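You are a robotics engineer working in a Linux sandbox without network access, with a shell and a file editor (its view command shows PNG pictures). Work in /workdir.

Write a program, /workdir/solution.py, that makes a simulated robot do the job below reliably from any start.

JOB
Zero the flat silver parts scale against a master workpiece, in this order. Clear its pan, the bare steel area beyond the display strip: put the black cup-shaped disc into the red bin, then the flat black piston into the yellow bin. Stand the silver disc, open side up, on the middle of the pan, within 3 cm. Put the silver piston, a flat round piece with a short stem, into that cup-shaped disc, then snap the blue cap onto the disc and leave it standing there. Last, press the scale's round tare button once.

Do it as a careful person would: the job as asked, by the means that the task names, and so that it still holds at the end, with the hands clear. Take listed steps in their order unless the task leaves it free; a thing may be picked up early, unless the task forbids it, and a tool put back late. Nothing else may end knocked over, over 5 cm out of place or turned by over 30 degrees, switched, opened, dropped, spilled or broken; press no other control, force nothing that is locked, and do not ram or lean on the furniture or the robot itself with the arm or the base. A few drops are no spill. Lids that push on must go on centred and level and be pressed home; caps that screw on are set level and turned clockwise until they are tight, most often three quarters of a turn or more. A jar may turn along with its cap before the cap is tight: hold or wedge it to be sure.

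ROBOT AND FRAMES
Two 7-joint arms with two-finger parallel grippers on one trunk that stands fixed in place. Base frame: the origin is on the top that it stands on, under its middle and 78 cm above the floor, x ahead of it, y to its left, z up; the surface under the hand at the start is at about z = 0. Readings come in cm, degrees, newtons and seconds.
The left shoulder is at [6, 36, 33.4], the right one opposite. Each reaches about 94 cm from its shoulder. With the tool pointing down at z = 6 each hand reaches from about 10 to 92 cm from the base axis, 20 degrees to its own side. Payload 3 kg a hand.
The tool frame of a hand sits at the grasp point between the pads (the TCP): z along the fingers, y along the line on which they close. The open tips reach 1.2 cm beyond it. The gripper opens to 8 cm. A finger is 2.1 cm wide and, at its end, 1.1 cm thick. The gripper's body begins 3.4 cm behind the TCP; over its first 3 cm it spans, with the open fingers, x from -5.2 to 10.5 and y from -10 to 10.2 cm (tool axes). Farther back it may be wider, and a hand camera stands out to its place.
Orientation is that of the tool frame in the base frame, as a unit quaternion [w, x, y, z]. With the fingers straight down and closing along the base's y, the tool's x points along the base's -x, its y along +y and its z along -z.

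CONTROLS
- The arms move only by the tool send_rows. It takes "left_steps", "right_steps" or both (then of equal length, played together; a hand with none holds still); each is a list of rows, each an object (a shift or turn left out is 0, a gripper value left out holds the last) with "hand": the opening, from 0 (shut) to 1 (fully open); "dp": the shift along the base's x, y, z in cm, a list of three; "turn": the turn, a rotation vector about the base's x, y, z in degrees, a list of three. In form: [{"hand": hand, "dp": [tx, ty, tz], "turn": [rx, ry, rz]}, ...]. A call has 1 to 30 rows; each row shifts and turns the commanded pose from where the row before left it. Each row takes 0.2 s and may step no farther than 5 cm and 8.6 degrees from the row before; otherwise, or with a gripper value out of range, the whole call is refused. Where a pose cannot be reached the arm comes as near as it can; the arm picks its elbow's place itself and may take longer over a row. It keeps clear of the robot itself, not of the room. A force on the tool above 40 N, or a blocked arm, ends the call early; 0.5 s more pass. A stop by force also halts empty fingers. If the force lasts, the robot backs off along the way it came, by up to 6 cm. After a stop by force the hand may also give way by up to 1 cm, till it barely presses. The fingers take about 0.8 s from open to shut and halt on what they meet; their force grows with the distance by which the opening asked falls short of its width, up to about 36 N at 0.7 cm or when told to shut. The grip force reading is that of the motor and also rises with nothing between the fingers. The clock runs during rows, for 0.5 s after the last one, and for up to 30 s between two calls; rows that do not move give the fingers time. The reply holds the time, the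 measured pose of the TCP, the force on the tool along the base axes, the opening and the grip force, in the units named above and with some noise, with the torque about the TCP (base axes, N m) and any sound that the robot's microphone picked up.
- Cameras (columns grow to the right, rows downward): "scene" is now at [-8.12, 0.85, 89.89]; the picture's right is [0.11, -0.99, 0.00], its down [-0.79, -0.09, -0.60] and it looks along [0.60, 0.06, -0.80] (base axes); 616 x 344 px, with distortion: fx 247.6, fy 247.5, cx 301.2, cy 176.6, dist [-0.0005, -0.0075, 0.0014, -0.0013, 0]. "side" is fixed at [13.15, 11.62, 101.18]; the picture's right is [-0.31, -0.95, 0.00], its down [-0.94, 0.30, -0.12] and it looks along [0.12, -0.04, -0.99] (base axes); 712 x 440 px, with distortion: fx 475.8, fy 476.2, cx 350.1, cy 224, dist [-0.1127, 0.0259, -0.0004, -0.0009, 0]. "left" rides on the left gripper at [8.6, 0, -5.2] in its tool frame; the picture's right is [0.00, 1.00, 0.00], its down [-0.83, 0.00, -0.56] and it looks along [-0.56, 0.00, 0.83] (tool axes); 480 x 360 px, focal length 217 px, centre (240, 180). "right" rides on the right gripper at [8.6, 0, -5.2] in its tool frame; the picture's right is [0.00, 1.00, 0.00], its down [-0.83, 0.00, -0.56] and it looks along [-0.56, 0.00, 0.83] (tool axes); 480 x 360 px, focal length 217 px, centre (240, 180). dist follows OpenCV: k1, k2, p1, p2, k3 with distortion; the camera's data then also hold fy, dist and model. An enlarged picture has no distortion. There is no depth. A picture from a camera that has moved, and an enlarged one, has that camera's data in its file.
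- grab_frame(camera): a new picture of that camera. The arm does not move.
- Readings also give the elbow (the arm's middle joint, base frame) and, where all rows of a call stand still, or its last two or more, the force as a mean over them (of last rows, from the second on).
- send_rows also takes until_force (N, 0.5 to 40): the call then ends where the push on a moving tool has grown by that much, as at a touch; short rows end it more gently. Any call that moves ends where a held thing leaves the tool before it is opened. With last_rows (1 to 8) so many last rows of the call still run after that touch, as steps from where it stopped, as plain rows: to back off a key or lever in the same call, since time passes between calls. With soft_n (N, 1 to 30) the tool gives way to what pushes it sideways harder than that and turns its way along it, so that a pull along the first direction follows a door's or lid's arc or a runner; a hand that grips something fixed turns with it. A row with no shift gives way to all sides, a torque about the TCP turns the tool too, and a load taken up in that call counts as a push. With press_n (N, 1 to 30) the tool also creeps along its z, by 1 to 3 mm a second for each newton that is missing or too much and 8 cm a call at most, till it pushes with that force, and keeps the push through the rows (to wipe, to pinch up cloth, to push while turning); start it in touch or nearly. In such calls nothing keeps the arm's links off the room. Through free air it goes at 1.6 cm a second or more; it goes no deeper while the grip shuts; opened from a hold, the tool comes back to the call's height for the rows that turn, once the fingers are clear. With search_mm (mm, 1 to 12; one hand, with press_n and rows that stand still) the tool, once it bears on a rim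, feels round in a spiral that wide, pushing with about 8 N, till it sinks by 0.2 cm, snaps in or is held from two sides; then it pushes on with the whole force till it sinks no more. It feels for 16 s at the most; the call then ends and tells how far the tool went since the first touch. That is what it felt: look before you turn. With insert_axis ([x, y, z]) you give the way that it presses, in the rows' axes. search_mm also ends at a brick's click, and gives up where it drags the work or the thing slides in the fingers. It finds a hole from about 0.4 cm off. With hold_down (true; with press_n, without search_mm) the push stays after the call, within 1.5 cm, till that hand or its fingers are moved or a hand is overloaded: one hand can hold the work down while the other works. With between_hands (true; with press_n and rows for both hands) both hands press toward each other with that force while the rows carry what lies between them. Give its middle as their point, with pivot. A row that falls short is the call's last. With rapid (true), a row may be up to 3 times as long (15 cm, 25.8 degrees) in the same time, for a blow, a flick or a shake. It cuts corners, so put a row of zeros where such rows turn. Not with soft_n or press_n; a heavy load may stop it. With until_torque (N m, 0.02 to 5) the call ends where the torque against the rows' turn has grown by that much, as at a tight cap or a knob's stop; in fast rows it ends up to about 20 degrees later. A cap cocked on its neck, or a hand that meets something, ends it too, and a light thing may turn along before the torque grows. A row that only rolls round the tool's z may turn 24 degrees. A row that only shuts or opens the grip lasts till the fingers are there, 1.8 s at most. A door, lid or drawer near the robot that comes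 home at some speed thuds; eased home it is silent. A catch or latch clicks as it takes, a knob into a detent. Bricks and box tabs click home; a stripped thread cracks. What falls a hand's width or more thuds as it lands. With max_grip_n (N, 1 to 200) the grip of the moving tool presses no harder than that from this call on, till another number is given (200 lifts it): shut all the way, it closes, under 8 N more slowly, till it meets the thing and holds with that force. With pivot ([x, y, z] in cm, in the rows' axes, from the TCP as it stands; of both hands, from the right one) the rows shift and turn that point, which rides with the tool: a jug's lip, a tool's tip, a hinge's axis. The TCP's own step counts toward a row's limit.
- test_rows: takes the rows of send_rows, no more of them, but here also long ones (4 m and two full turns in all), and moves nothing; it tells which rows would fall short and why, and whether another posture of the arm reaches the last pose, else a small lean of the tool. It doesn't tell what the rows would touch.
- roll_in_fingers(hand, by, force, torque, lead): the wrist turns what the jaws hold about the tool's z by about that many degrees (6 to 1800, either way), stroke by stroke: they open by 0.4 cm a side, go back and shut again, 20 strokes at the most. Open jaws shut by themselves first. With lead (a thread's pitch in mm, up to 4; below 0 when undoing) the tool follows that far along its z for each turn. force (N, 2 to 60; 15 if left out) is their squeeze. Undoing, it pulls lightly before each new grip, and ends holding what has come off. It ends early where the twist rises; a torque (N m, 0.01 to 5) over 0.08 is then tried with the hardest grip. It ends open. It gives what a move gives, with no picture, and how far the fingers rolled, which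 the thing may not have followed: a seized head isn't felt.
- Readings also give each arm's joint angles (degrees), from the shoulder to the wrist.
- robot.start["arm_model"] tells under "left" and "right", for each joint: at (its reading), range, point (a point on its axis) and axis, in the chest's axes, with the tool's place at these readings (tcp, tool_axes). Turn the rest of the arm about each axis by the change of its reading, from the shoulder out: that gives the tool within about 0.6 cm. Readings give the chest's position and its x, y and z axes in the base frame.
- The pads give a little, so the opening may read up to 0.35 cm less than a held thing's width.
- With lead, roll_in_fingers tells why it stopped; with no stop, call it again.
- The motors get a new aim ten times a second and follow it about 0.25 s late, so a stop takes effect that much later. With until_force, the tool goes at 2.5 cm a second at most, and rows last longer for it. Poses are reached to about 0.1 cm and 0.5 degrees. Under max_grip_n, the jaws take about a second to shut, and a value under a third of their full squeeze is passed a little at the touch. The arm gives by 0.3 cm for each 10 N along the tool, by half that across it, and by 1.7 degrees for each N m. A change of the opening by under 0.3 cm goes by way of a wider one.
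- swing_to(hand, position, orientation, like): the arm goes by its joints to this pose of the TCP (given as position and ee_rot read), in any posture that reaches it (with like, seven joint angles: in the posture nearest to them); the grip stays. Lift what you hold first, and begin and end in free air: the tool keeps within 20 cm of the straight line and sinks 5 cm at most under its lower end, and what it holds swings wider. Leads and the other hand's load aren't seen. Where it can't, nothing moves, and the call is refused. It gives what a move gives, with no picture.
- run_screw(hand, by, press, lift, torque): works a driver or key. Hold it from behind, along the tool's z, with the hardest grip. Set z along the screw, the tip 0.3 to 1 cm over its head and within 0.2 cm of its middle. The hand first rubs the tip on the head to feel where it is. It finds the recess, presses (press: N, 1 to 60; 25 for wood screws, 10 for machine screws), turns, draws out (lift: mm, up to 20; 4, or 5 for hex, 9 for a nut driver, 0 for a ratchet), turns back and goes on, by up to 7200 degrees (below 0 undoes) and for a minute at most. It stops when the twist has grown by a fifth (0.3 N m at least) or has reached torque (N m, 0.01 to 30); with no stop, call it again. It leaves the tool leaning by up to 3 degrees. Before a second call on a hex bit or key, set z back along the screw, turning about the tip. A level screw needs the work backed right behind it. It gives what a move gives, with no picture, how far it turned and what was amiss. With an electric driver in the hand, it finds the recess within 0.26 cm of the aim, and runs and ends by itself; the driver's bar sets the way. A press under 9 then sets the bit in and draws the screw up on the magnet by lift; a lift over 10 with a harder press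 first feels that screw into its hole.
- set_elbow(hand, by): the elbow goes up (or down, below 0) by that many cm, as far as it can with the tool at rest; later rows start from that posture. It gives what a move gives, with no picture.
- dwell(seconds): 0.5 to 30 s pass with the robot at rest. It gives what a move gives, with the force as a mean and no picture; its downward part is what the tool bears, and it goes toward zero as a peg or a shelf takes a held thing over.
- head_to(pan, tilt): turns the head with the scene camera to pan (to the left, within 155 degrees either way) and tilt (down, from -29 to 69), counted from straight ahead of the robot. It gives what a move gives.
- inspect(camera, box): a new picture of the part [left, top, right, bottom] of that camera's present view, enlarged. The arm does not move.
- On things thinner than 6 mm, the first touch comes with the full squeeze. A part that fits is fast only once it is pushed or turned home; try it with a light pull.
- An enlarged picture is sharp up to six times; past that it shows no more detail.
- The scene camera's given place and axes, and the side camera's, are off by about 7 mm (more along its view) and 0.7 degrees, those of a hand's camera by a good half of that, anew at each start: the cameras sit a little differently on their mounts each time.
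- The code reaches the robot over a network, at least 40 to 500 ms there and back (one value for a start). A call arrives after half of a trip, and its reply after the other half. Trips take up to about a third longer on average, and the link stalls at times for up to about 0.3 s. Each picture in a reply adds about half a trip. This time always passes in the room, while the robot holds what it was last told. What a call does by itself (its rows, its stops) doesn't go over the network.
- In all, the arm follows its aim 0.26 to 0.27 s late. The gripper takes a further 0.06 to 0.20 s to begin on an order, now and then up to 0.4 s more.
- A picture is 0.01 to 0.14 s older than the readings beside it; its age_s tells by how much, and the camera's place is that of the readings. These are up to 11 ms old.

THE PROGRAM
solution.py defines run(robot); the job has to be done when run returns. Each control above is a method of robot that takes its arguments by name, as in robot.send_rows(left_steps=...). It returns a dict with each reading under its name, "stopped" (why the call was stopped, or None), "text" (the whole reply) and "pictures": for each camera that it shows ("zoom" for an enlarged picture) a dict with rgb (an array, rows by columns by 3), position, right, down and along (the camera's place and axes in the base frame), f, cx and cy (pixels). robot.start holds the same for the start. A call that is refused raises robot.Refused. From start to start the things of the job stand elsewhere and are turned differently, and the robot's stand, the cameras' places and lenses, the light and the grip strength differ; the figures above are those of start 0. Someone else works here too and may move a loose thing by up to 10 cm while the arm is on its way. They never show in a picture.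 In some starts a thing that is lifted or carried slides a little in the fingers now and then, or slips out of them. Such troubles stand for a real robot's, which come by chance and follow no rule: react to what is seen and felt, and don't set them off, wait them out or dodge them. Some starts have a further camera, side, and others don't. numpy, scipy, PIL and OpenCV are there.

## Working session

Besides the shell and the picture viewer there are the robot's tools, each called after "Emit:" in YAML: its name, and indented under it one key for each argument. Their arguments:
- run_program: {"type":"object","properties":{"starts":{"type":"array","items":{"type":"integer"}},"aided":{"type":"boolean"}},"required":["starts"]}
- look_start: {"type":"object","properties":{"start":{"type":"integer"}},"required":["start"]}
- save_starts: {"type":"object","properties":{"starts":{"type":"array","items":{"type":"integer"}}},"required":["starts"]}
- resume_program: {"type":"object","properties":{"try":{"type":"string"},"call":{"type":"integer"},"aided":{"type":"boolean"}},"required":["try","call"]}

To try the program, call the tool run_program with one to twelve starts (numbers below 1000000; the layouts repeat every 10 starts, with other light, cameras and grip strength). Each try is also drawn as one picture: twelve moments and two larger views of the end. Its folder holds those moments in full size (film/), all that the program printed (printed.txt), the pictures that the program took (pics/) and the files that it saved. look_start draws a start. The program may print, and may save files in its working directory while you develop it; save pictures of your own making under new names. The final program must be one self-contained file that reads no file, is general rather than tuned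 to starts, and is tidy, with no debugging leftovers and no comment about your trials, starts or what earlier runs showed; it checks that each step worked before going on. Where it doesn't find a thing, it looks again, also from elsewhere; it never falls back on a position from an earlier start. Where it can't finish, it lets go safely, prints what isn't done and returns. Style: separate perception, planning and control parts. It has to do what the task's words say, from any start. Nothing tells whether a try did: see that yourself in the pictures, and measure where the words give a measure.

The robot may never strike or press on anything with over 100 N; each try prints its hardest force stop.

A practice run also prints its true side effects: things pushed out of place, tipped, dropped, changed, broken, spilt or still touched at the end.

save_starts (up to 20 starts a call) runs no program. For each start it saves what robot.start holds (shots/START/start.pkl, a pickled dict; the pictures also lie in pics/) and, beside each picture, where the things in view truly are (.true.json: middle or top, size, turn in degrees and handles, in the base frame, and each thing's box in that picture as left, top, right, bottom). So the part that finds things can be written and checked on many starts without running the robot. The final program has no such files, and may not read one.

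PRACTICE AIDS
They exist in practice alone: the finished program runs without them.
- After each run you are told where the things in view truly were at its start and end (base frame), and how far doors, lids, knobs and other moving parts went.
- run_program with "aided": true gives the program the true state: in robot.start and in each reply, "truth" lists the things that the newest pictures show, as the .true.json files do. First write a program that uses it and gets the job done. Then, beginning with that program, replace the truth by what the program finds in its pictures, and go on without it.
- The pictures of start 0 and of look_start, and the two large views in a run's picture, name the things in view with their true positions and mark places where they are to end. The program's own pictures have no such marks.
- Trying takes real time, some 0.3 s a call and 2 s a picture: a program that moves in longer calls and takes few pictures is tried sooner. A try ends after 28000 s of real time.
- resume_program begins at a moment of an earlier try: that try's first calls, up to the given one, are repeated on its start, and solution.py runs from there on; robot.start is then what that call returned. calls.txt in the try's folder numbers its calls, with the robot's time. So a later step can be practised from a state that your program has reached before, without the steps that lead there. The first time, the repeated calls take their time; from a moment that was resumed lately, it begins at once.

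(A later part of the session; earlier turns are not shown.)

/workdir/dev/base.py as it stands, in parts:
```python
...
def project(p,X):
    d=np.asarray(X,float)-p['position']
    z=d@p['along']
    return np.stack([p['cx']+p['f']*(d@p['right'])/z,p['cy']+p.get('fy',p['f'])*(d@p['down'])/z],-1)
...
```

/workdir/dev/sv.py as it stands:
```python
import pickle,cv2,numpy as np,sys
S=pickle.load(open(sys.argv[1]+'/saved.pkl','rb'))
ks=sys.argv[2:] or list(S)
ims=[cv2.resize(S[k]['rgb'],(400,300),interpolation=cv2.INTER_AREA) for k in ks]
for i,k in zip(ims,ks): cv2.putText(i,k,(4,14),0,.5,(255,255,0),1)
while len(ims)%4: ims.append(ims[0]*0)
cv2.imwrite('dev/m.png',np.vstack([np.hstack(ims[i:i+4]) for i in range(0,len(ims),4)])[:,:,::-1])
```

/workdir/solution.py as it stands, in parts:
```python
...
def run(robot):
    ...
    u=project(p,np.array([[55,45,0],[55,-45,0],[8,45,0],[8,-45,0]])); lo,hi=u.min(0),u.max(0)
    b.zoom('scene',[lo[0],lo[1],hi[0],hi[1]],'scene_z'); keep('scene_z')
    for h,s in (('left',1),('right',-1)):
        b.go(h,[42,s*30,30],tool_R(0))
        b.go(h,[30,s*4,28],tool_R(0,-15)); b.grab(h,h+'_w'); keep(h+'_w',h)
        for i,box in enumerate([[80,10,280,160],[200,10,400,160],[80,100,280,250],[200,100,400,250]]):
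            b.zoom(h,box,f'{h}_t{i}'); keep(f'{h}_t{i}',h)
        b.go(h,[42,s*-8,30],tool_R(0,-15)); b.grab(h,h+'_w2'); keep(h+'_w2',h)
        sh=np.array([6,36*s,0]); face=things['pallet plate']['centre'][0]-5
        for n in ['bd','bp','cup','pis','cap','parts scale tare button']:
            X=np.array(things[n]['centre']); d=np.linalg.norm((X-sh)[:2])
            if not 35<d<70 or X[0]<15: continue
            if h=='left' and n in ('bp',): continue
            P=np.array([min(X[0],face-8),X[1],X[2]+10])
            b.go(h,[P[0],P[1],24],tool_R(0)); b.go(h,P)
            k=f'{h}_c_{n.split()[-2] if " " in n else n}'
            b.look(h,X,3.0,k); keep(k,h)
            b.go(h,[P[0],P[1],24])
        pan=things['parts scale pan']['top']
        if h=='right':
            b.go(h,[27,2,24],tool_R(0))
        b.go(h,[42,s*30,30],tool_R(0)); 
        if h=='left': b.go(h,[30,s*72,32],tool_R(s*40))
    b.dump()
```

View /workdir/dev/m.png

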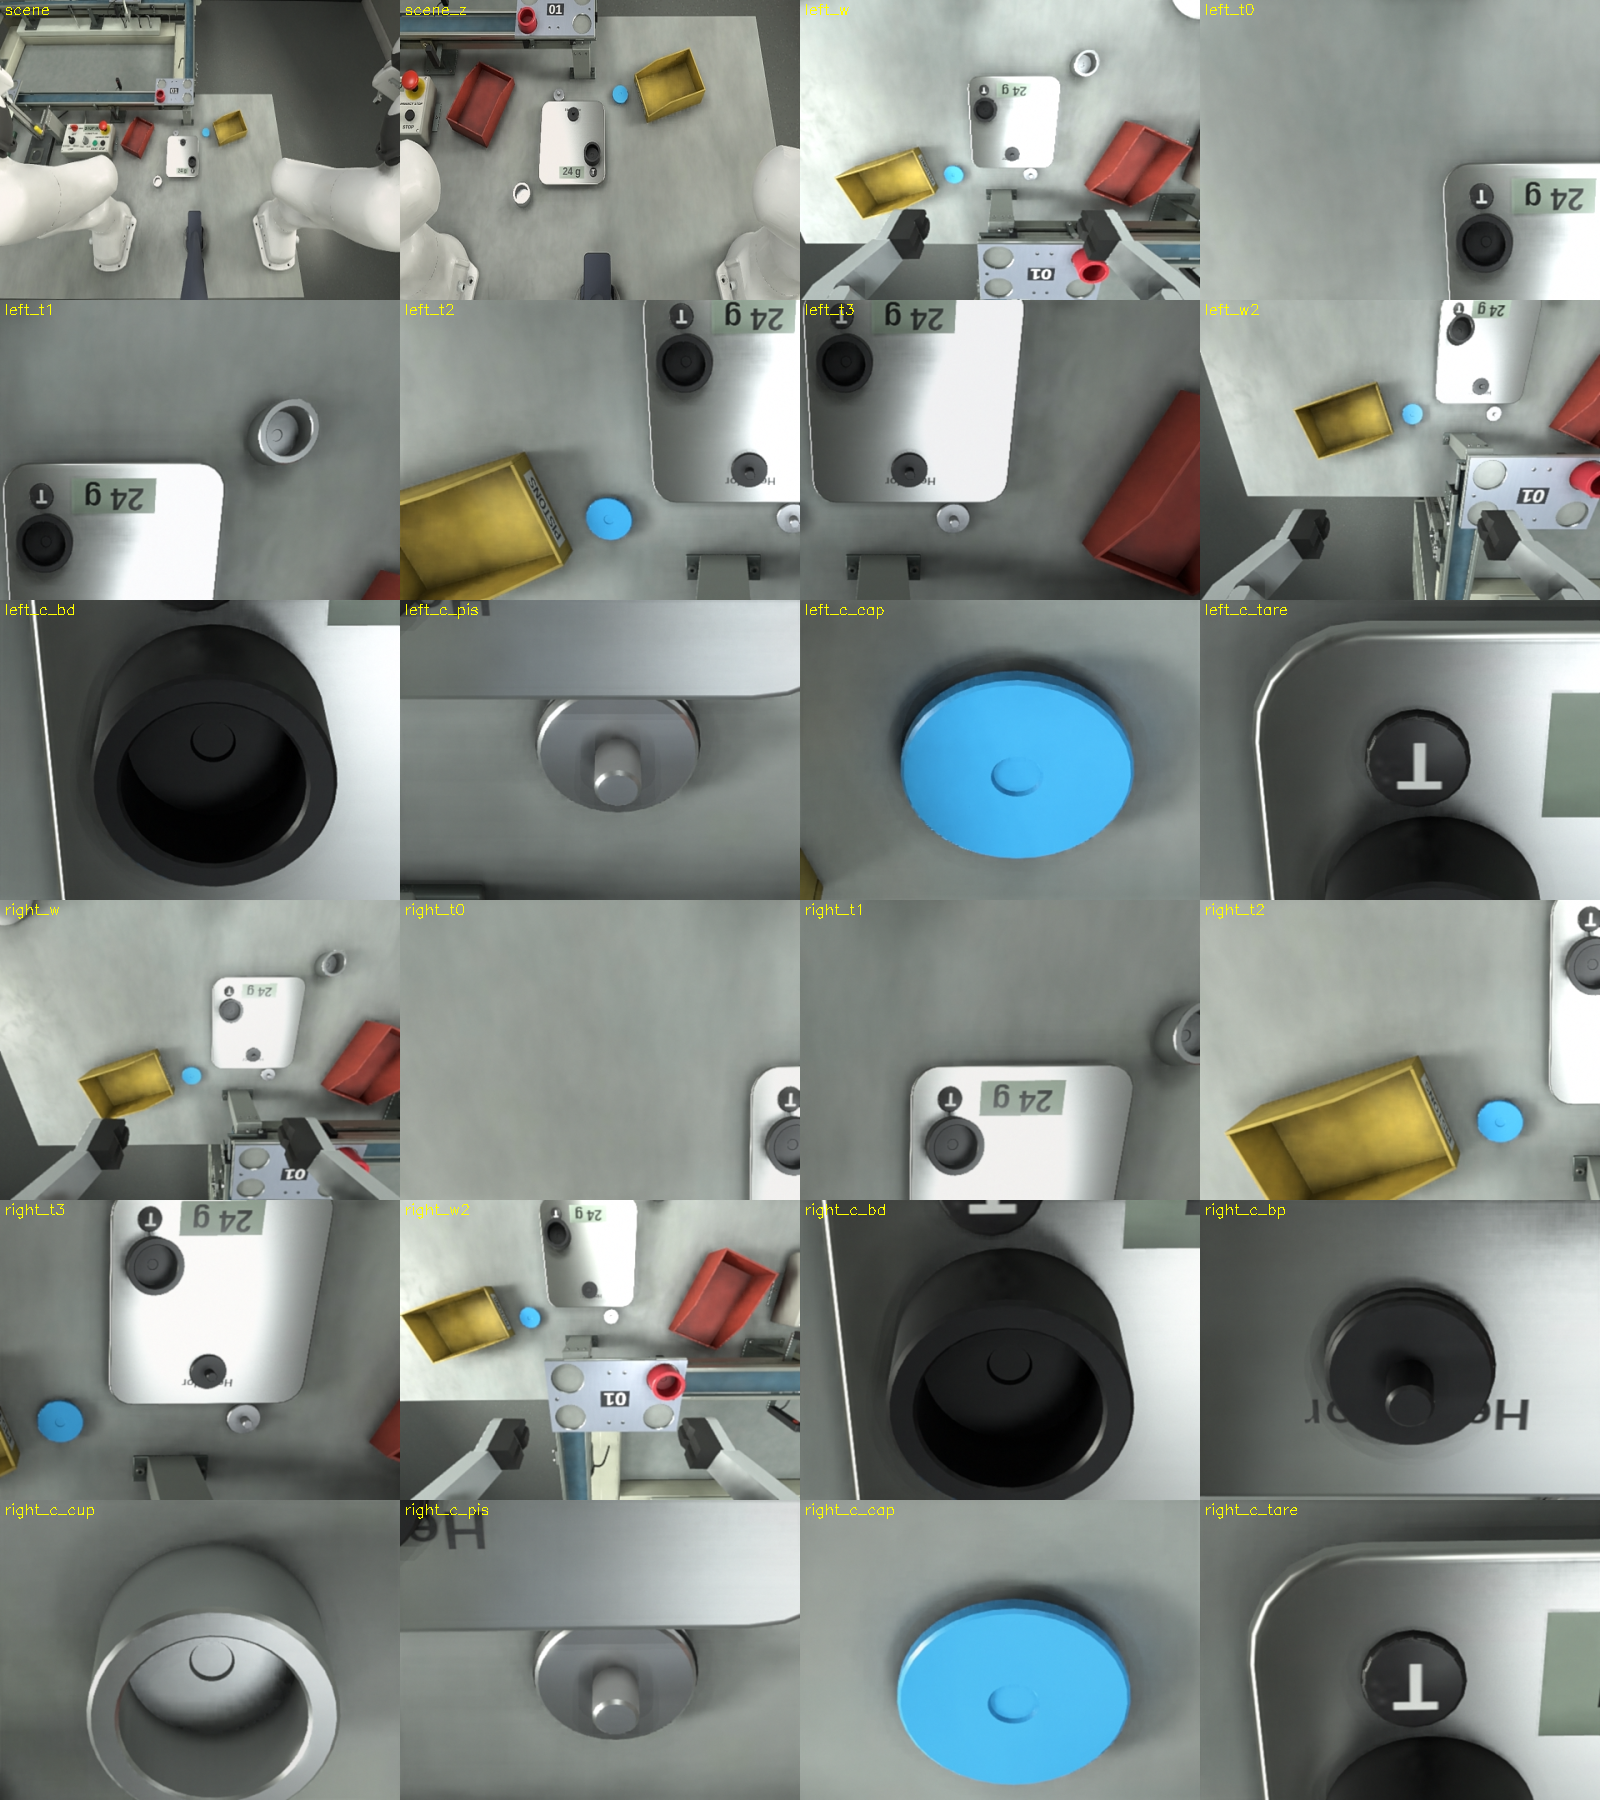

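View /workdir/start0/pics/000_scene.png

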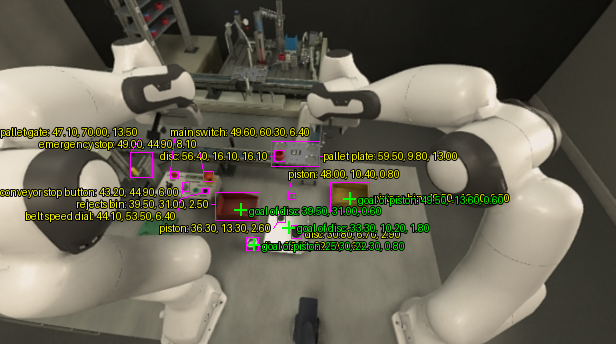

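```bash
cd /workdir; python -c "
import pickle
S=pickle.load(open('runs/006_start0/saved.pkl','rb')); print({k:(v['f'],v.get('grip'),v.get('pose',[0])[0]) for k,v in S.items()}); p=S['heldpis']; print({k:p[k] for k in p if k not in('rgb','truth')})
d=pickle.load(open('shots/6/start.pkl','rb')); print(d['arm_model']['left']['range'],d['arm_model']['left']['axis'])
"; python dev/sv.py runs/006_start0
```

```text
{'heldpis': (1240.0, 0.64, array([47.81, 10.37, 10.05])), 'above': (1073.8, 0.64, array([33.22, 10.25,  6.4 ])), 'in': (1062.8, 0.64, array([33.25, 10.18,  6.23])), 'rel': (1302.0, 1.94, array([33.34, 10.19, 11.3 ])), 'cabove': (1041.6, 3.9, array([33.32, 10.12,  6.01])), 'cin': (1027.9, 3.9, array([33.31, 10.16,  5.81])), 'crel': (1254.9, 5.48, array([33.37, 10.17,  8.82])), 'cpressed': (1197.2, 5.97, array([33.22,  9.97,  7.93])), 'end': (217.0, None, 0)}
{'position': array([39.27, 10.35, 15.22]), 'right': array([-1.3e-03,  1.0e+00,  5.0e-04]), 'down': array([8.275e-01, 8.000e-04, 5.615e-01]), 'along': array([ 0.5615,  0.0012, -0.8275]), 'f': 1240.0, 'cx': 240.0, 'cy': -194.3, 'age_s': 0.033, 'pose': (array([47.81, 10.37, 10.05]), array([[-0.999998,  0.      , -0.002   ],
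       [ 0.      ,  1.      ,  0.      ],
       [ 0.002   ,  0.      , -0.999998]])), 'X': array([47.75 , 10.354,  8.48 ]), 'grip': 0.64}
[[-164.0, 164.0], [-99.0, 99.0], [-164.0, 164.0], [6.0, 174.0], [-164.0, 164.0], [-33.0, 179.0], [-209.0, 119.0]] [[0.0, 0.0, -1.0], [-0.0366, 0.9993, 0.0], [0.2946, 0.0108, -0.9556], [-0.0213, 0.9998, 0.0047], [-0.8165, -0.0201, 0.5769], [-0.0246, 0.9997, 0.0], [0.0, 0.0, 1.0]]
```

View /workdir/dev/m.png

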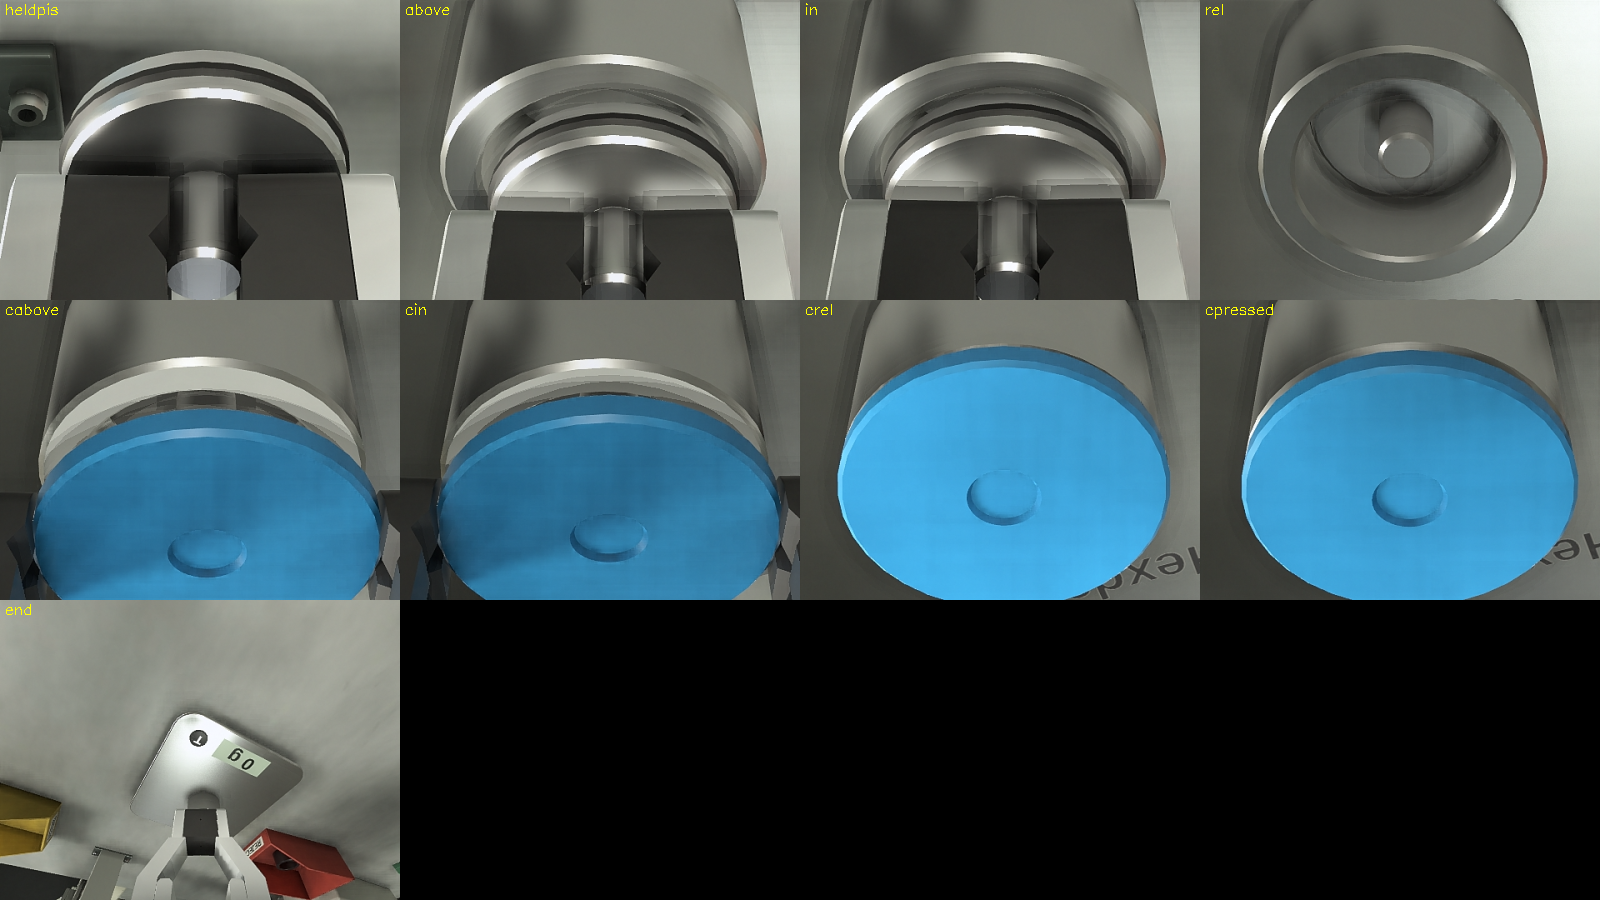

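```bash
cd /workdir; cat > dev/rect.py <<'E'
import sys; sys.path.insert(0,'dev')
from base import *
def rect(p,c,half,z,res=40):
    xs=np.arange(half[0],-half[0],-1/res); ys=np.arange(half[1],-half[1],-1/res)
    P=np.stack(np.broadcast_arrays(c[0]+xs[:,None],c[1]+ys[None],z),-1)
    u=(project(p,P)-.5).astype(np.float32)
    im=cv2.remap(p['rgb'],u[...,0],u[...,1],cv2.INTER_CUBIC)
    for k in range(-int(half[0]),int(half[0])+1):
        y=int((half[0]-k)*res); cv2.line(im,(0,y),(12,y),(255,255,0)); cv2.putText(im,str(k),(14,y+4),0,.4,(255,0,0))
    for k in range(-int(half[1]),int(half[1])+1):
        x=int((half[1]-k)*res); cv2.line(im,(x,0),(x,12),(255,255,0)); cv2.putText(im,str(k),(x-6,24),0,.4,(255,0,0))
    return im
S=pickle.load(open('runs/008_start1/saved.pkl','rb'))
th=S['scene_z']['things']; pan=np.array(th['parts scale pan']['top']); pal=np.array(th['pallet plate']['centre']); print(pan,pal,th['parts scale tare button']['centre'],th['red'])
a=rect(S['left_w'],pan-[1.8,0,0],(10,10),1.8); b=rect(S['right_w2'],pal,(10,12),15.2)
cv2.imwrite('dev/m.png',np.hstack([a,b])[:,:,::-1])
E
python dev/rect.py
```

```text
[28.3 -0.5  1.8] [54.5  9.8 13. ] [20.3, -5.7, 1.9] {'name': 'disc', 'centre': [51.4, 16.1, 16.1], 'size': [4.0, 4.0, 2.5], 'yaw': 0.0, 'tilt': 0, 'foot_top_z': [14.9, 17.4]}
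```

View /workdir/dev/m.png

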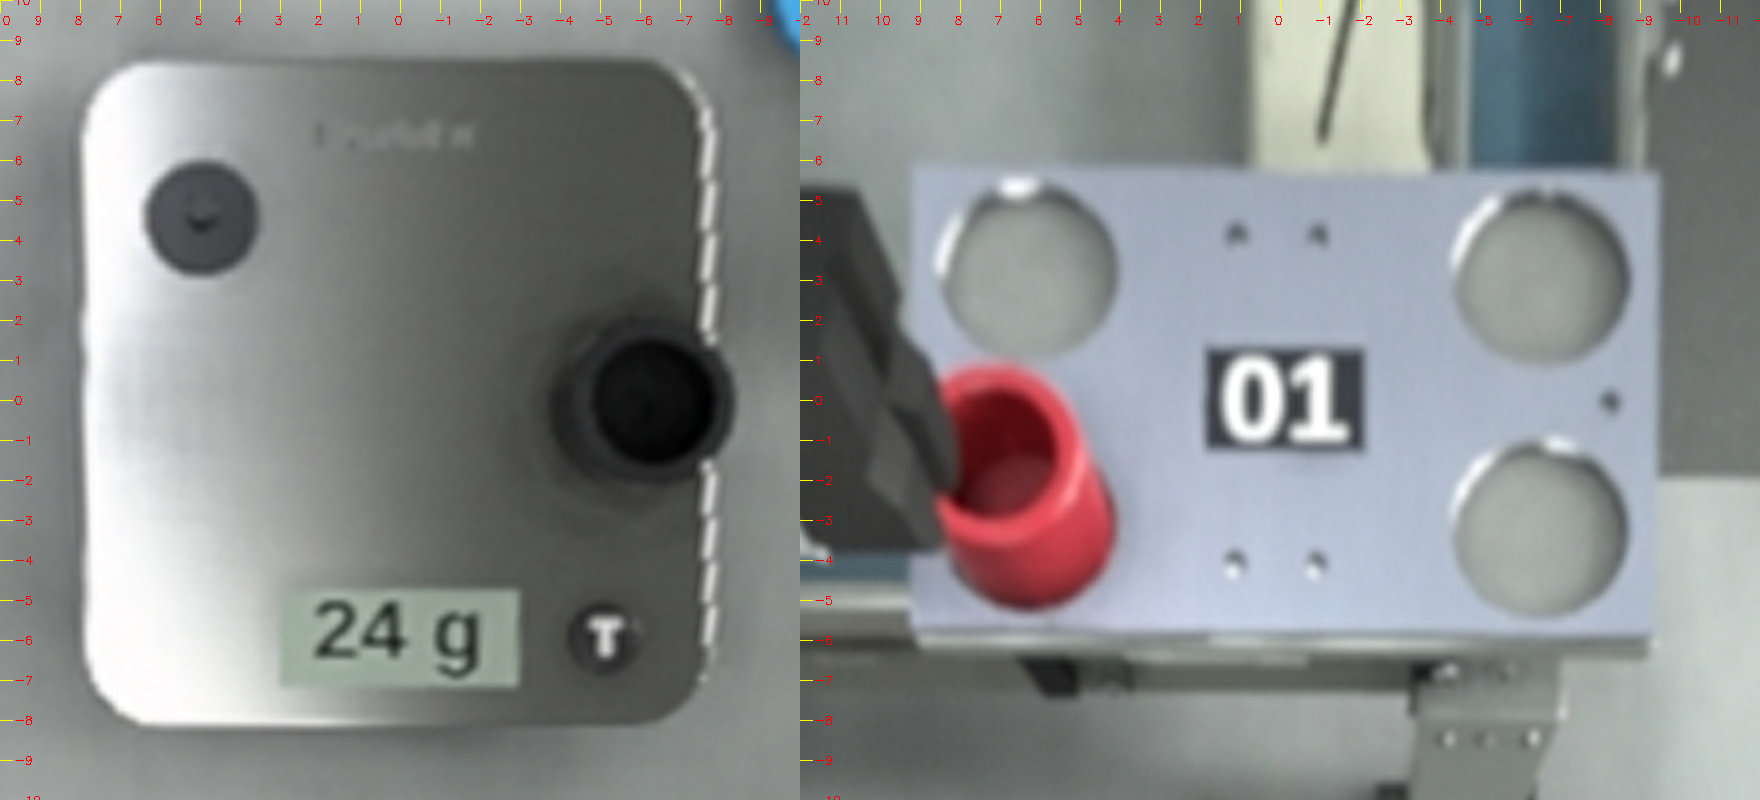

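```bash
cd /workdir; mkdir -p src; cat > src/a_head.py <<'E'
"""Zero the parts scale against a master workpiece.

The file has four parts: the shapes of the things, perception (pictures in, places out),
planning (places in, hand poses out) and control (the arms and the steps of the job).
Lengths are in cm, angles in degrees, forces in newtons, places in the base frame.
"""
import itertools
from dataclasses import dataclass, replace

import cv2
import numpy as np
from scipy.optimize import least_squares, minimize
from scipy.spatial.transform import Rotation

UP = np.array([0.0, 0.0, 1.0])


def turned(yaw):
    """The matrix of a turn about the vertical."""
    return Rotation.from_euler("z", yaw, degrees=True).as_matrix()


def flat_distance(a, b):
    return float(np.hypot(a[0] - b[0], a[1] - b[1]))


# ======================================================================================
# Shapes
# ======================================================================================

@dataclass(frozen=True)
class Shape:
    """A round thing, measured from the middle of its foot."""
    colour: str
    solids: tuple       # tubes: inner radius, outer radius, bottom, top
    edges: tuple        # circular edges that show from near by: radius, height
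    marks: tuple        # circular edges that show from afar: radius, height, weight
    face: tuple         # a circle on its upper face: radius, height
    grip_height: float = 0.0
    grip_width: float = 0.0

    @property
    def radius(self):
        return max(solid[1] for solid in self.solids)

    @property
    def height(self):
        return max(solid[3] for solid in self.solids)


def cup_shape(colour, top, grip_height):
    return Shape(colour, ((0, 2.0, 0, 0.5), (1.5, 2.0, 0, top)),
                 ((1.94, top), (1.56, top), (2.0, top - 0.06), (1.5, top - 0.06), (0.4, 0.5)),
                 ((1.97, top, 0.55), (1.53, top, 0.45)), (1.75, top), grip_height, 4.0)


def piston_shape(colour):
    return Shape(colour, ((0, 1.43, 0, 0.6), (0, 0.4, 0, 1.6)),
                 ((1.37, 0.6), (1.43, 0.54), (1.43, 0.4), (0.34, 1.6), (0.4, 1.54)),
                 ((1.41, 0.55, 0.75), (0.38, 1.6, 0.25)), (0.95, 0.6), 1.97, 0.8)


SHAPES = {
    "black disc": cup_shape("black", 2.1, 1.9),
    "black piston": piston_shape("black"),
    "silver disc": cup_shape("silver", 2.5, 2.0),
    "silver piston": piston_shape("silver"),
    "blue cap": Shape("blue", ((0, 1.45, 0, 0.4), (0, 2.0, 0.4, 0.8)),
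                      ((1.94, 0.8), (2.0, 0.74), (2.0, 0.4), (0.45, 0.8)),
                      ((1.98, 0.75, 1.0),), (1.2, 0.8), 1.55, 4.0),
    "tare button": Shape("black", ((0, 0.9, 0, 0.25),), ((0.9, 0.2), (0.9, 0.02)),
                         ((0.9, 0.15, 1.0),), (0.75, 0.25)),
}
CUP_FLOOR = 0.5

SCALE_HALF, SCALE_TOP, SCALE_CORNER = (8.35, 7.85), 1.8, 1.7
PAN_MIDDLE, TARE_BUTTON, DISPLAY = (1.8, 0.0), (-6.2, -5.2), (-6.15, 0.0)   # in the scale's frame
DISPLAY_HALF = (1.25, 3.0)
BIN_HALF, BIN_TOP, BIN_LOW_END, BIN_FLOOR = (7.5, 5.0), 5.0, 3.0, 0.3
PALLET_HALF, PALLET_TOP, PALLET_HOLE, PALLET_HOLE_RADIUS = (5.75, 9.25), 15.2, (3.15, 6.35), 2.15

CAMERA_PLACE = np.array([8.6, 0.0, -5.2])       # of a hand's camera, in the tool frame
FINGER_TIP = 1.2


def finger_boxes(opening):
    """Lower and upper corners of the boxes that hold the two fingers, in the tool frame."""
    boxes = []
    for side in (-1, 1):
        for thickness, back, front in ((1.25, -0.9, FINGER_TIP), (2.0, -2.0, -0.7), (2.8, -3.4, -1.8)):
            y = sorted((side * opening / 2, side * (opening / 2 + thickness)))
            boxes.append(((-1.05, y[0], back), (1.05, y[1], front)))
    return boxes


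@dataclass(frozen=True)
class Place:
    """Where an oblong thing stands."""
    x: float
    y: float
    yaw: float

    def point(self, local, z=0.0):
        return np.array([self.x, self.y, 0.0]) + turned(self.yaw) @ [local[0], local[1], z]

    def local(self, points):
        return (np.asarray(points, float) - [self.x, self.y, 0.0]) @ turned(self.yaw)

    def covers(self, points, half, margin=0.0):
        return (np.abs(self.local(points)[..., :2]) <= np.add(half, margin)).all(-1)


E
cat > src/b_see.py <<'E'
# ======================================================================================
# Perception
# ======================================================================================

class View:
    """A picture without distortion, with its camera. `mount` corrects the camera's given pose
    (shift and rotation vector in its own axes); `hidden` are point sets whose hulls block the view."""

    def __init__(self, picture, mount=np.zeros(6), hidden=()):
        self.picture = picture
        self.rgb = picture["rgb"]
        u, _, vt = np.linalg.svd(np.column_stack([picture[k] for k in ("right", "down", "along")]))
        self.origin = picture["position"] + u @ vt @ mount[:3]
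        self.axes = u @ vt @ Rotation.from_rotvec(mount[3:]).as_matrix()
        self.focal = picture["f"]
        self.centre = np.array([picture["cx"], picture["cy"]]) - 0.5
        self.hidden = hidden
        self._clear = None

    def project(self, points):
        local = (np.asarray(points, float) - self.origin) @ self.axes
        return self.centre + self.focal * local[..., :2] / np.maximum(local[..., 2:], 0.1)

    def pixels_per_cm(self, point):
        return self.focal / np.linalg.norm(point - self.origin)

    def clear(self):
        """One where the picture shows the room, zero where it shows the fingers."""
        if self._clear is None:
            self._clear = np.ones(self.rgb.shape[:2], np.float32)
            for corners in self.hidden:
                hull = cv2.convexHull(self.project(corners).round().astype(np.int32))
                cv2.fillConvexPoly(self._clear, hull, 0)
            self._clear = cv2.erode(self._clear, np.ones((5, 5)), borderValue=0)
        return self._clear

    def sample(self, image, points):
        pixels = np.atleast_2d(self.project(points)).astype(np.float32)
        values = cv2.remap(image, pixels[..., 0], pixels[..., 1], cv2.INTER_LINEAR)
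        return values.reshape(np.shape(points)[:-1] + image.shape[2:])

    def sees(self, points):
        return self.sample(self.clear(), points) > 0.99


class Grid:
    """A level raster; its rows run along x and its columns along y."""

    def __init__(self, centre, half, step):
        self.step = step
        self.x, self.y = (np.arange(c - h, c + h + step / 2, step)
                          for c, h in zip(centre, np.broadcast_to(half, 2)))

    def points(self, z=0.0):
        return np.stack(np.broadcast_arrays(self.x[:, None], self.y[None], z), -1)

    def peak(self, scores):
        i, j = np.unravel_index(np.argmax(scores), scores.shape)
        return float(scores[i, j]), self.x[i], self.y[j]


def edge_field(image, blur):
    """Per pixel, the edge's strength (saturating at one) along twice the angle of its normal."""
    smooth = cv2.GaussianBlur(np.sqrt(image.astype(np.float32) + 4), (0, 0), blur)
    across = cv2.Sobel(smooth, cv2.CV_32F, 1, 0, scale=blur / 8)
    down = cv2.Sobel(smooth, cv2.CV_32F, 0, 1, scale=blur / 8)
    aa, dd, ad = (across ** 2).sum(-1), (down ** 2).sum(-1), (across * down).sum(-1)
    strength = np.sqrt(aa + dd)
    return np.dstack([aa - dd, 2 * ad]) / (strength * (strength + 0.25) + 1e-6)[..., None]


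def level_edges(views, grid, z):
    """The edge field that the views show on the level z; sharper views count for more."""
    points = grid.points(z)
    total, weight = np.zeros(points.shape[:2] + (2,), np.float32), np.zeros(points.shape[:2], np.float32)
    for view in views:
        seen = cv2.erode(view.sees(points).astype(np.float32), np.ones((5, 5))) * view.focal ** 2
        if seen.any():
            rows, columns = (np.flatnonzero(seen.any(axis)) for axis in (1, 0))
            part = np.s_[max(rows[0] - 2, 0):rows[-1] + 3, max(columns[0] - 2, 0):columns[-1] + 3]
            shrink = view.pixels_per_cm(points[rows[len(rows) // 2], columns[len(columns) // 2]]) * grid.step
            image = cv2.GaussianBlur(view.rgb, (0, 0), shrink / 2) if shrink > 1.3 else view.rgb
            total[part] += edge_field(view.sample(image, points[part]), 0.9) * seen[part][..., None]
            weight += seen
    return total / np.maximum(weight, 1)[..., None]


def circle(radius, centre=(0, 0)):
    angle = np.linspace(0, 2 * np.pi, 120, endpoint=False)
    return np.column_stack([np.cos(angle), np.sin(angle)]) * radius + centre


def oblong(half, corner=0.0, centre=(0, 0)):
    """Evenly spaced points round a rectangle with rounded corners."""
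    arc = circle(corner + 1e-3)
    knots = arc + np.sign(np.roll(arc, -1, 0) + arc) * (np.array(half) - corner)
    knots = np.vstack([knots, knots[:1]])
    length = np.r_[0, np.cumsum(np.linalg.norm(np.diff(knots, axis=0), axis=1))]
    along = np.arange(0, length[-1], 0.05)
    return np.column_stack([np.interp(along, length, knots[:, k]) for k in (0, 1)]) + centre


def outline_match(field, grid, outlines, yaw=0.0):
    """For each cell, how well the weighted closed outlines fit the edge field when centred there."""
    reach = int(max(np.linalg.norm(line, axis=1).max() for line, _ in outlines) / grid.step) + 2
    kernel = np.zeros((2 * reach + 1, 2 * reach + 1), complex)
    for line, weight in outlines:
        cells = line @ turned(yaw)[:2, :2].T / grid.step + reach
        tangent = (np.roll(cells, -1, 0) - np.roll(cells, 1, 0)) @ [1j, 1]
        np.add.at(kernel, tuple(cells.round().astype(int).T), -(tangent / abs(tangent)) ** 2 * weight / len(line))
    return sum(cv2.filter2D(field[..., k], -1, part.astype(np.float32), borderType=cv2.BORDER_CONSTANT)
               for k, part in enumerate((kernel.real, kernel.imag)))


def best_place(grid, yaws, scores_at):
    (score, x, y), yaw = max((grid.peak(scores_at(yaw)), yaw) for yaw in yaws)
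    return Place(x, y, yaw), score


def find_scale(views, centre, half, yaws=range(-180, 180, 4)):
    outlines = [(oblong(SCALE_HALF, SCALE_CORNER), 0.6), (oblong(DISPLAY_HALF, 0, DISPLAY), 0.25),
                (circle(SHAPES["tare button"].radius, TARE_BUTTON), 0.15)]
    for step in (0.25, 0.1):
        grid = Grid(centre, half, step)
        field = level_edges(views, grid, SCALE_TOP)
        place, score = best_place(grid, yaws, lambda yaw: outline_match(field, grid, outlines, yaw))
        centre, half, yaws = (place.x, place.y), 13, place.yaw + np.arange(-3, 3.5)
    return place, score


def find_pallet(views, centre, half):
    outlines = [(oblong(PALLET_HALF), 0.5)]
    outlines += [(circle(PALLET_HOLE_RADIUS, np.multiply(PALLET_HOLE, signs)), 0.125)
                 for signs in itertools.product((-1, 1), repeat=2)]
    grid = Grid(centre, half, 0.25)
    field = level_edges(views, grid, PALLET_TOP)
    return best_place(grid, range(-12, 13, 2), lambda yaw: outline_match(field, grid, outlines, yaw))


def colour_mask(rgb, colour):
    hue, saturation, value = cv2.split(cv2.cvtColor(cv2.GaussianBlur(rgb, (0, 0), 0.8), cv2.COLOR_RGB2HSV))
    middle, spread, least = {"red": (0, 22, 70), "yellow": (48, 17, 80), "blue": (200, 25, 60)}[colour]
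    off = np.abs((2.0 * hue - middle + 180) % 360 - 180)
    return ((off < spread) & (saturation > least) & (value > 22)).astype(np.float32)


def level_colour(views, grid, colour, levels):
    """One where the views show the colour on all levels, minus one where they do not, else zero."""
    has, lacks = False, False
    for view in views:
        mask = colour_mask(view.rgb, colour)
        for z in levels:
            seen, coloured = view.sees(grid.points(z)), view.sample(mask, grid.points(z)) > 0.5
            has, lacks = has | (seen & coloured), lacks | (seen & ~coloured)
    return np.where(lacks, -1, has).astype(np.float32)


def find_bin(views, colour, centre, half):
    grid = Grid(centre, half, 0.25)
    field = level_colour(views, grid, colour, (0.0, BIN_LOW_END))
    cells = Grid((0, 0), 11, grid.step).points()

    def scores_at(yaw):
        inside, near = (Place(0, 0, yaw).covers(cells, BIN_HALF, margin) for margin in (0, 1.5))
        kernel = (2.0 * inside - near).astype(np.float32) / inside.sum()
        return cv2.filter2D(field + 0.25, -1, kernel, borderType=cv2.BORDER_REPLICATE) - 0.25 * kernel.sum()

    place, _ = best_place(grid, np.arange(0.1, 180, 3), scores_at)
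    return place, float(field[place.covers(grid.points(), BIN_HALF)].sum() * grid.step ** 2 / (4 * np.prod(BIN_HALF)))


def round_scores(views, shape, grid, floor):
    """For each cell, how much it looks as if the shape stood there on the level `floor`."""
    scores = 0
    for z in {mark[1] for mark in shape.marks}:
        outlines = [(circle(radius), weight) for radius, height, weight in shape.marks if height == z]
        field = level_edges(views, grid, floor + z)
        scores = scores + cv2.dilate(outline_match(field, grid, outlines), np.ones((3, 3)))
    if shape.colour == "blue":
        blue = level_colour(views, grid, "blue", (floor + shape.height,))
        scores = scores + 0.3 * (cv2.blur(blue, (int(shape.radius / grid.step),) * 2) - 1)
    return scores


E
cat > dev/tsee.py <<'E'
import sys,pickle,time; sys.path.insert(0,'dev')
exec(open('src/a_head.py').read()+open('src/b_see.py').read())
def tool(p):
    A=np.c_[p['right'],p['down'],p['along']]; C=np.c_[[0,1,0],[-.8275,0,-.5615],[-.5615,0,.8275]]; R=A@C.T
    return p['position']-R@CAMERA_PLACE,R
def V(p,opening=8):
    if not p.get('hand'): return View(p)
    t,R=tool(p)
    return View(p,hidden=[t+np.array(list(itertools.product(*zip(lo,hi))))@R.T for lo,hi in finger_boxes(opening)])
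def load(s):
    S=pickle.load(open(f'runs/008_start{s}/saved.pkl','rb'))
    return S
def groups(S):
    g={h:[V(S[k]) for k in S if k.startswith(h) and (k.endswith('_w') or '_t' in k[-3:])] for h in('left','right')}
    g['scene']=[V(S['scene_z'])]; g['lw2']=[V(S['left_w2'])]; g['rw2']=[V(S['right_w2'])]
    T={'left':S['left_t3']['things'],'right':S['right_t3']['things'],'scene':S['scene_z']['things'],'lw2':S['left_w2']['things'],'rw2':S['right_w2']['things']}
    return g,T
if __name__=='__main__':
  for s in range(12):
    S=load(s); g,T=groups(S)
    for k,vs in g.items():
        th=T[k]; t0=time.time(); o=f'{s} {k:5s}'
        pan=np.array(th['parts scale pan']['top'])
        p,sc=find_scale(vs,(32,0),(28,36)); o+=f' scale {flat_distance(p.point(PAN_MIDDLE),pan):4.1f} {p.yaw:4.0f} {sc:.2f}'
        p,sc=find_pallet(vs,(55,5),(24,34)); c=np.array(th['red']['centre'])+[3.1,-6.3,0]; o+=f' | pal {flat_distance((p.x,p.y),c):4.1f} {p.yaw:3.0f} {sc:.2f}'
        for col,n in(('red','rejects bin'),('yellow','pistons bin')):
            p,sc=find_bin(vs,col,(33,0),(30,55)); o+=f' | {col} {flat_distance((p.x,p.y),th[n]["centre"]):4.1f} {(p.yaw-th[n]["yaw"]+90)%180-90:4.0f} {sc:.2f}'
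        print(o,f'{time.time()-t0:.1f}s')
E
python dev/tsee.py
```

```text
Still running in the background as job /tmp/bash_jobs.1000/54a57fc75ba6 (pid 1875).
```

```bash
cat /tmp/bash_jobs.1000/54a57fc75ba6/stdout /tmp/bash_jobs.1000/54a57fc75ba6/stderr | head -70; top -bn1 | head -12
```

```text
top - 07:52:50 up 55 min,  0 users,  load average: 1.01, 0.90, 0.54
Tasks: 74 total, 2 running, 72 sleep, 0 d-sleep, 0 stopped, 0 zombie
%Cpu(s): 48.8 us,  2.3 sy,  0.0 ni, 46.5 id,  2.3 wa,  0.0 hi,  0.0 si,  0.0 st 
MiB Mem :   3987.3 total,   3446.1 free,    404.7 used,    355.0 buff/cache     
MiB Swap:      0.0 total,      0.0 free,      0.0 used.   3582.5 avail Mem 

  PID USER      PR  NI    VIRT    RES    SHR S  %CPU  %MEM     TIME+ COMMAND
 1881 agent     20   0  604764 137956  56616 R  97.9   3.4   9:48.60 python3.13
  436 root      20   0    5540   1068    956 S   4.9   0.0   0:01.09 memfd:sea+
 1846 root      20   0       0      0      0 I   4.9   0.0   0:01.93 kdamond.0
    1 root      10 -10   62552  11360   9196 S   0.0   0.3   0:12.60 process_a+
    2 root      20   0       0      0      0 S   0.0   0.0   0:00.00 kthreadd
```

```bash
kill -- -$(cat /tmp/bash_jobs.1000/54a57fc75ba6/pid); cd /workdir; cat > dev/prof.py <<'E'
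import sys; sys.path.insert(0,'dev')
from tsee import *
import cProfile,pstats
S=load(0); g,T=groups(S); vs=g['left']
def f():
    print(find_scale(vs,(32,0),(28,36))); print(find_pallet(vs,(55,5),(24,34))); print(find_bin(vs,'red',(33,0),(30,55)))
cProfile.run('f()','/tmp/p'); pstats.Stats('/tmp/p').sort_stats('tottime').print_stats(8)
E
timeout 300 python dev/prof.py | cut -c1-150; python -c "
import cv2; print([l for l in cv2.getBuildInformation().split('\n') if 'IPP' in l or 'Parallel' in l or 'Baseline' in l], cv2.getNumThreads())"
```

```text
(Place(x=np.float64(31.400000000000183), y=np.float64(10.350000000000012), yaw=np.float64(0.0)), 0.7815755605697632)
(Place(x=np.float64(46.25), y=np.float64(10.5), yaw=-6), 0.19774886965751648)
(Place(x=np.float64(39.75), y=np.float64(32.25), yaw=np.float64(93.1)), 0.99875)
Mon Dec 21 07:53:09 2026    /tmp/p

         27439 function calls (27321 primitive calls) in 8.083 seconds

   Ordered by: internal time
   List reduced from 207 to 8 due to restriction <8>

   ncalls  tottime  percall  cumtime  percall filename:lineno(function)
      280    7.235    0.026    7.235    0.026 {filter2D}
       78    0.302    0.004    0.302    0.004 <string>:132(project)
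     1038    0.067    0.000    0.067    0.000 {method 'reduce' of 'numpy.ufunc' objects}
      110    0.043    0.000    4.631    0.042 <string>:215(outline_match)
      477    0.035    0.000    0.043    0.000 <string>:18(turned)
       48    0.031    0.001    0.031    0.001 {remap}
      121    0.031    0.000    0.045    0.000 <string>:106(local)
      121    0.029    0.000    0.106    0.001 <string>:109(covers)


['    Baseline:                    SSE SSE2 SSE3', '  Parallel framework:            pthreads', '    Intel IPP:                   2022.1.0 [2022.1.0]', '    Intel IPP IW:                sources (2022.1.0)'] 2
```

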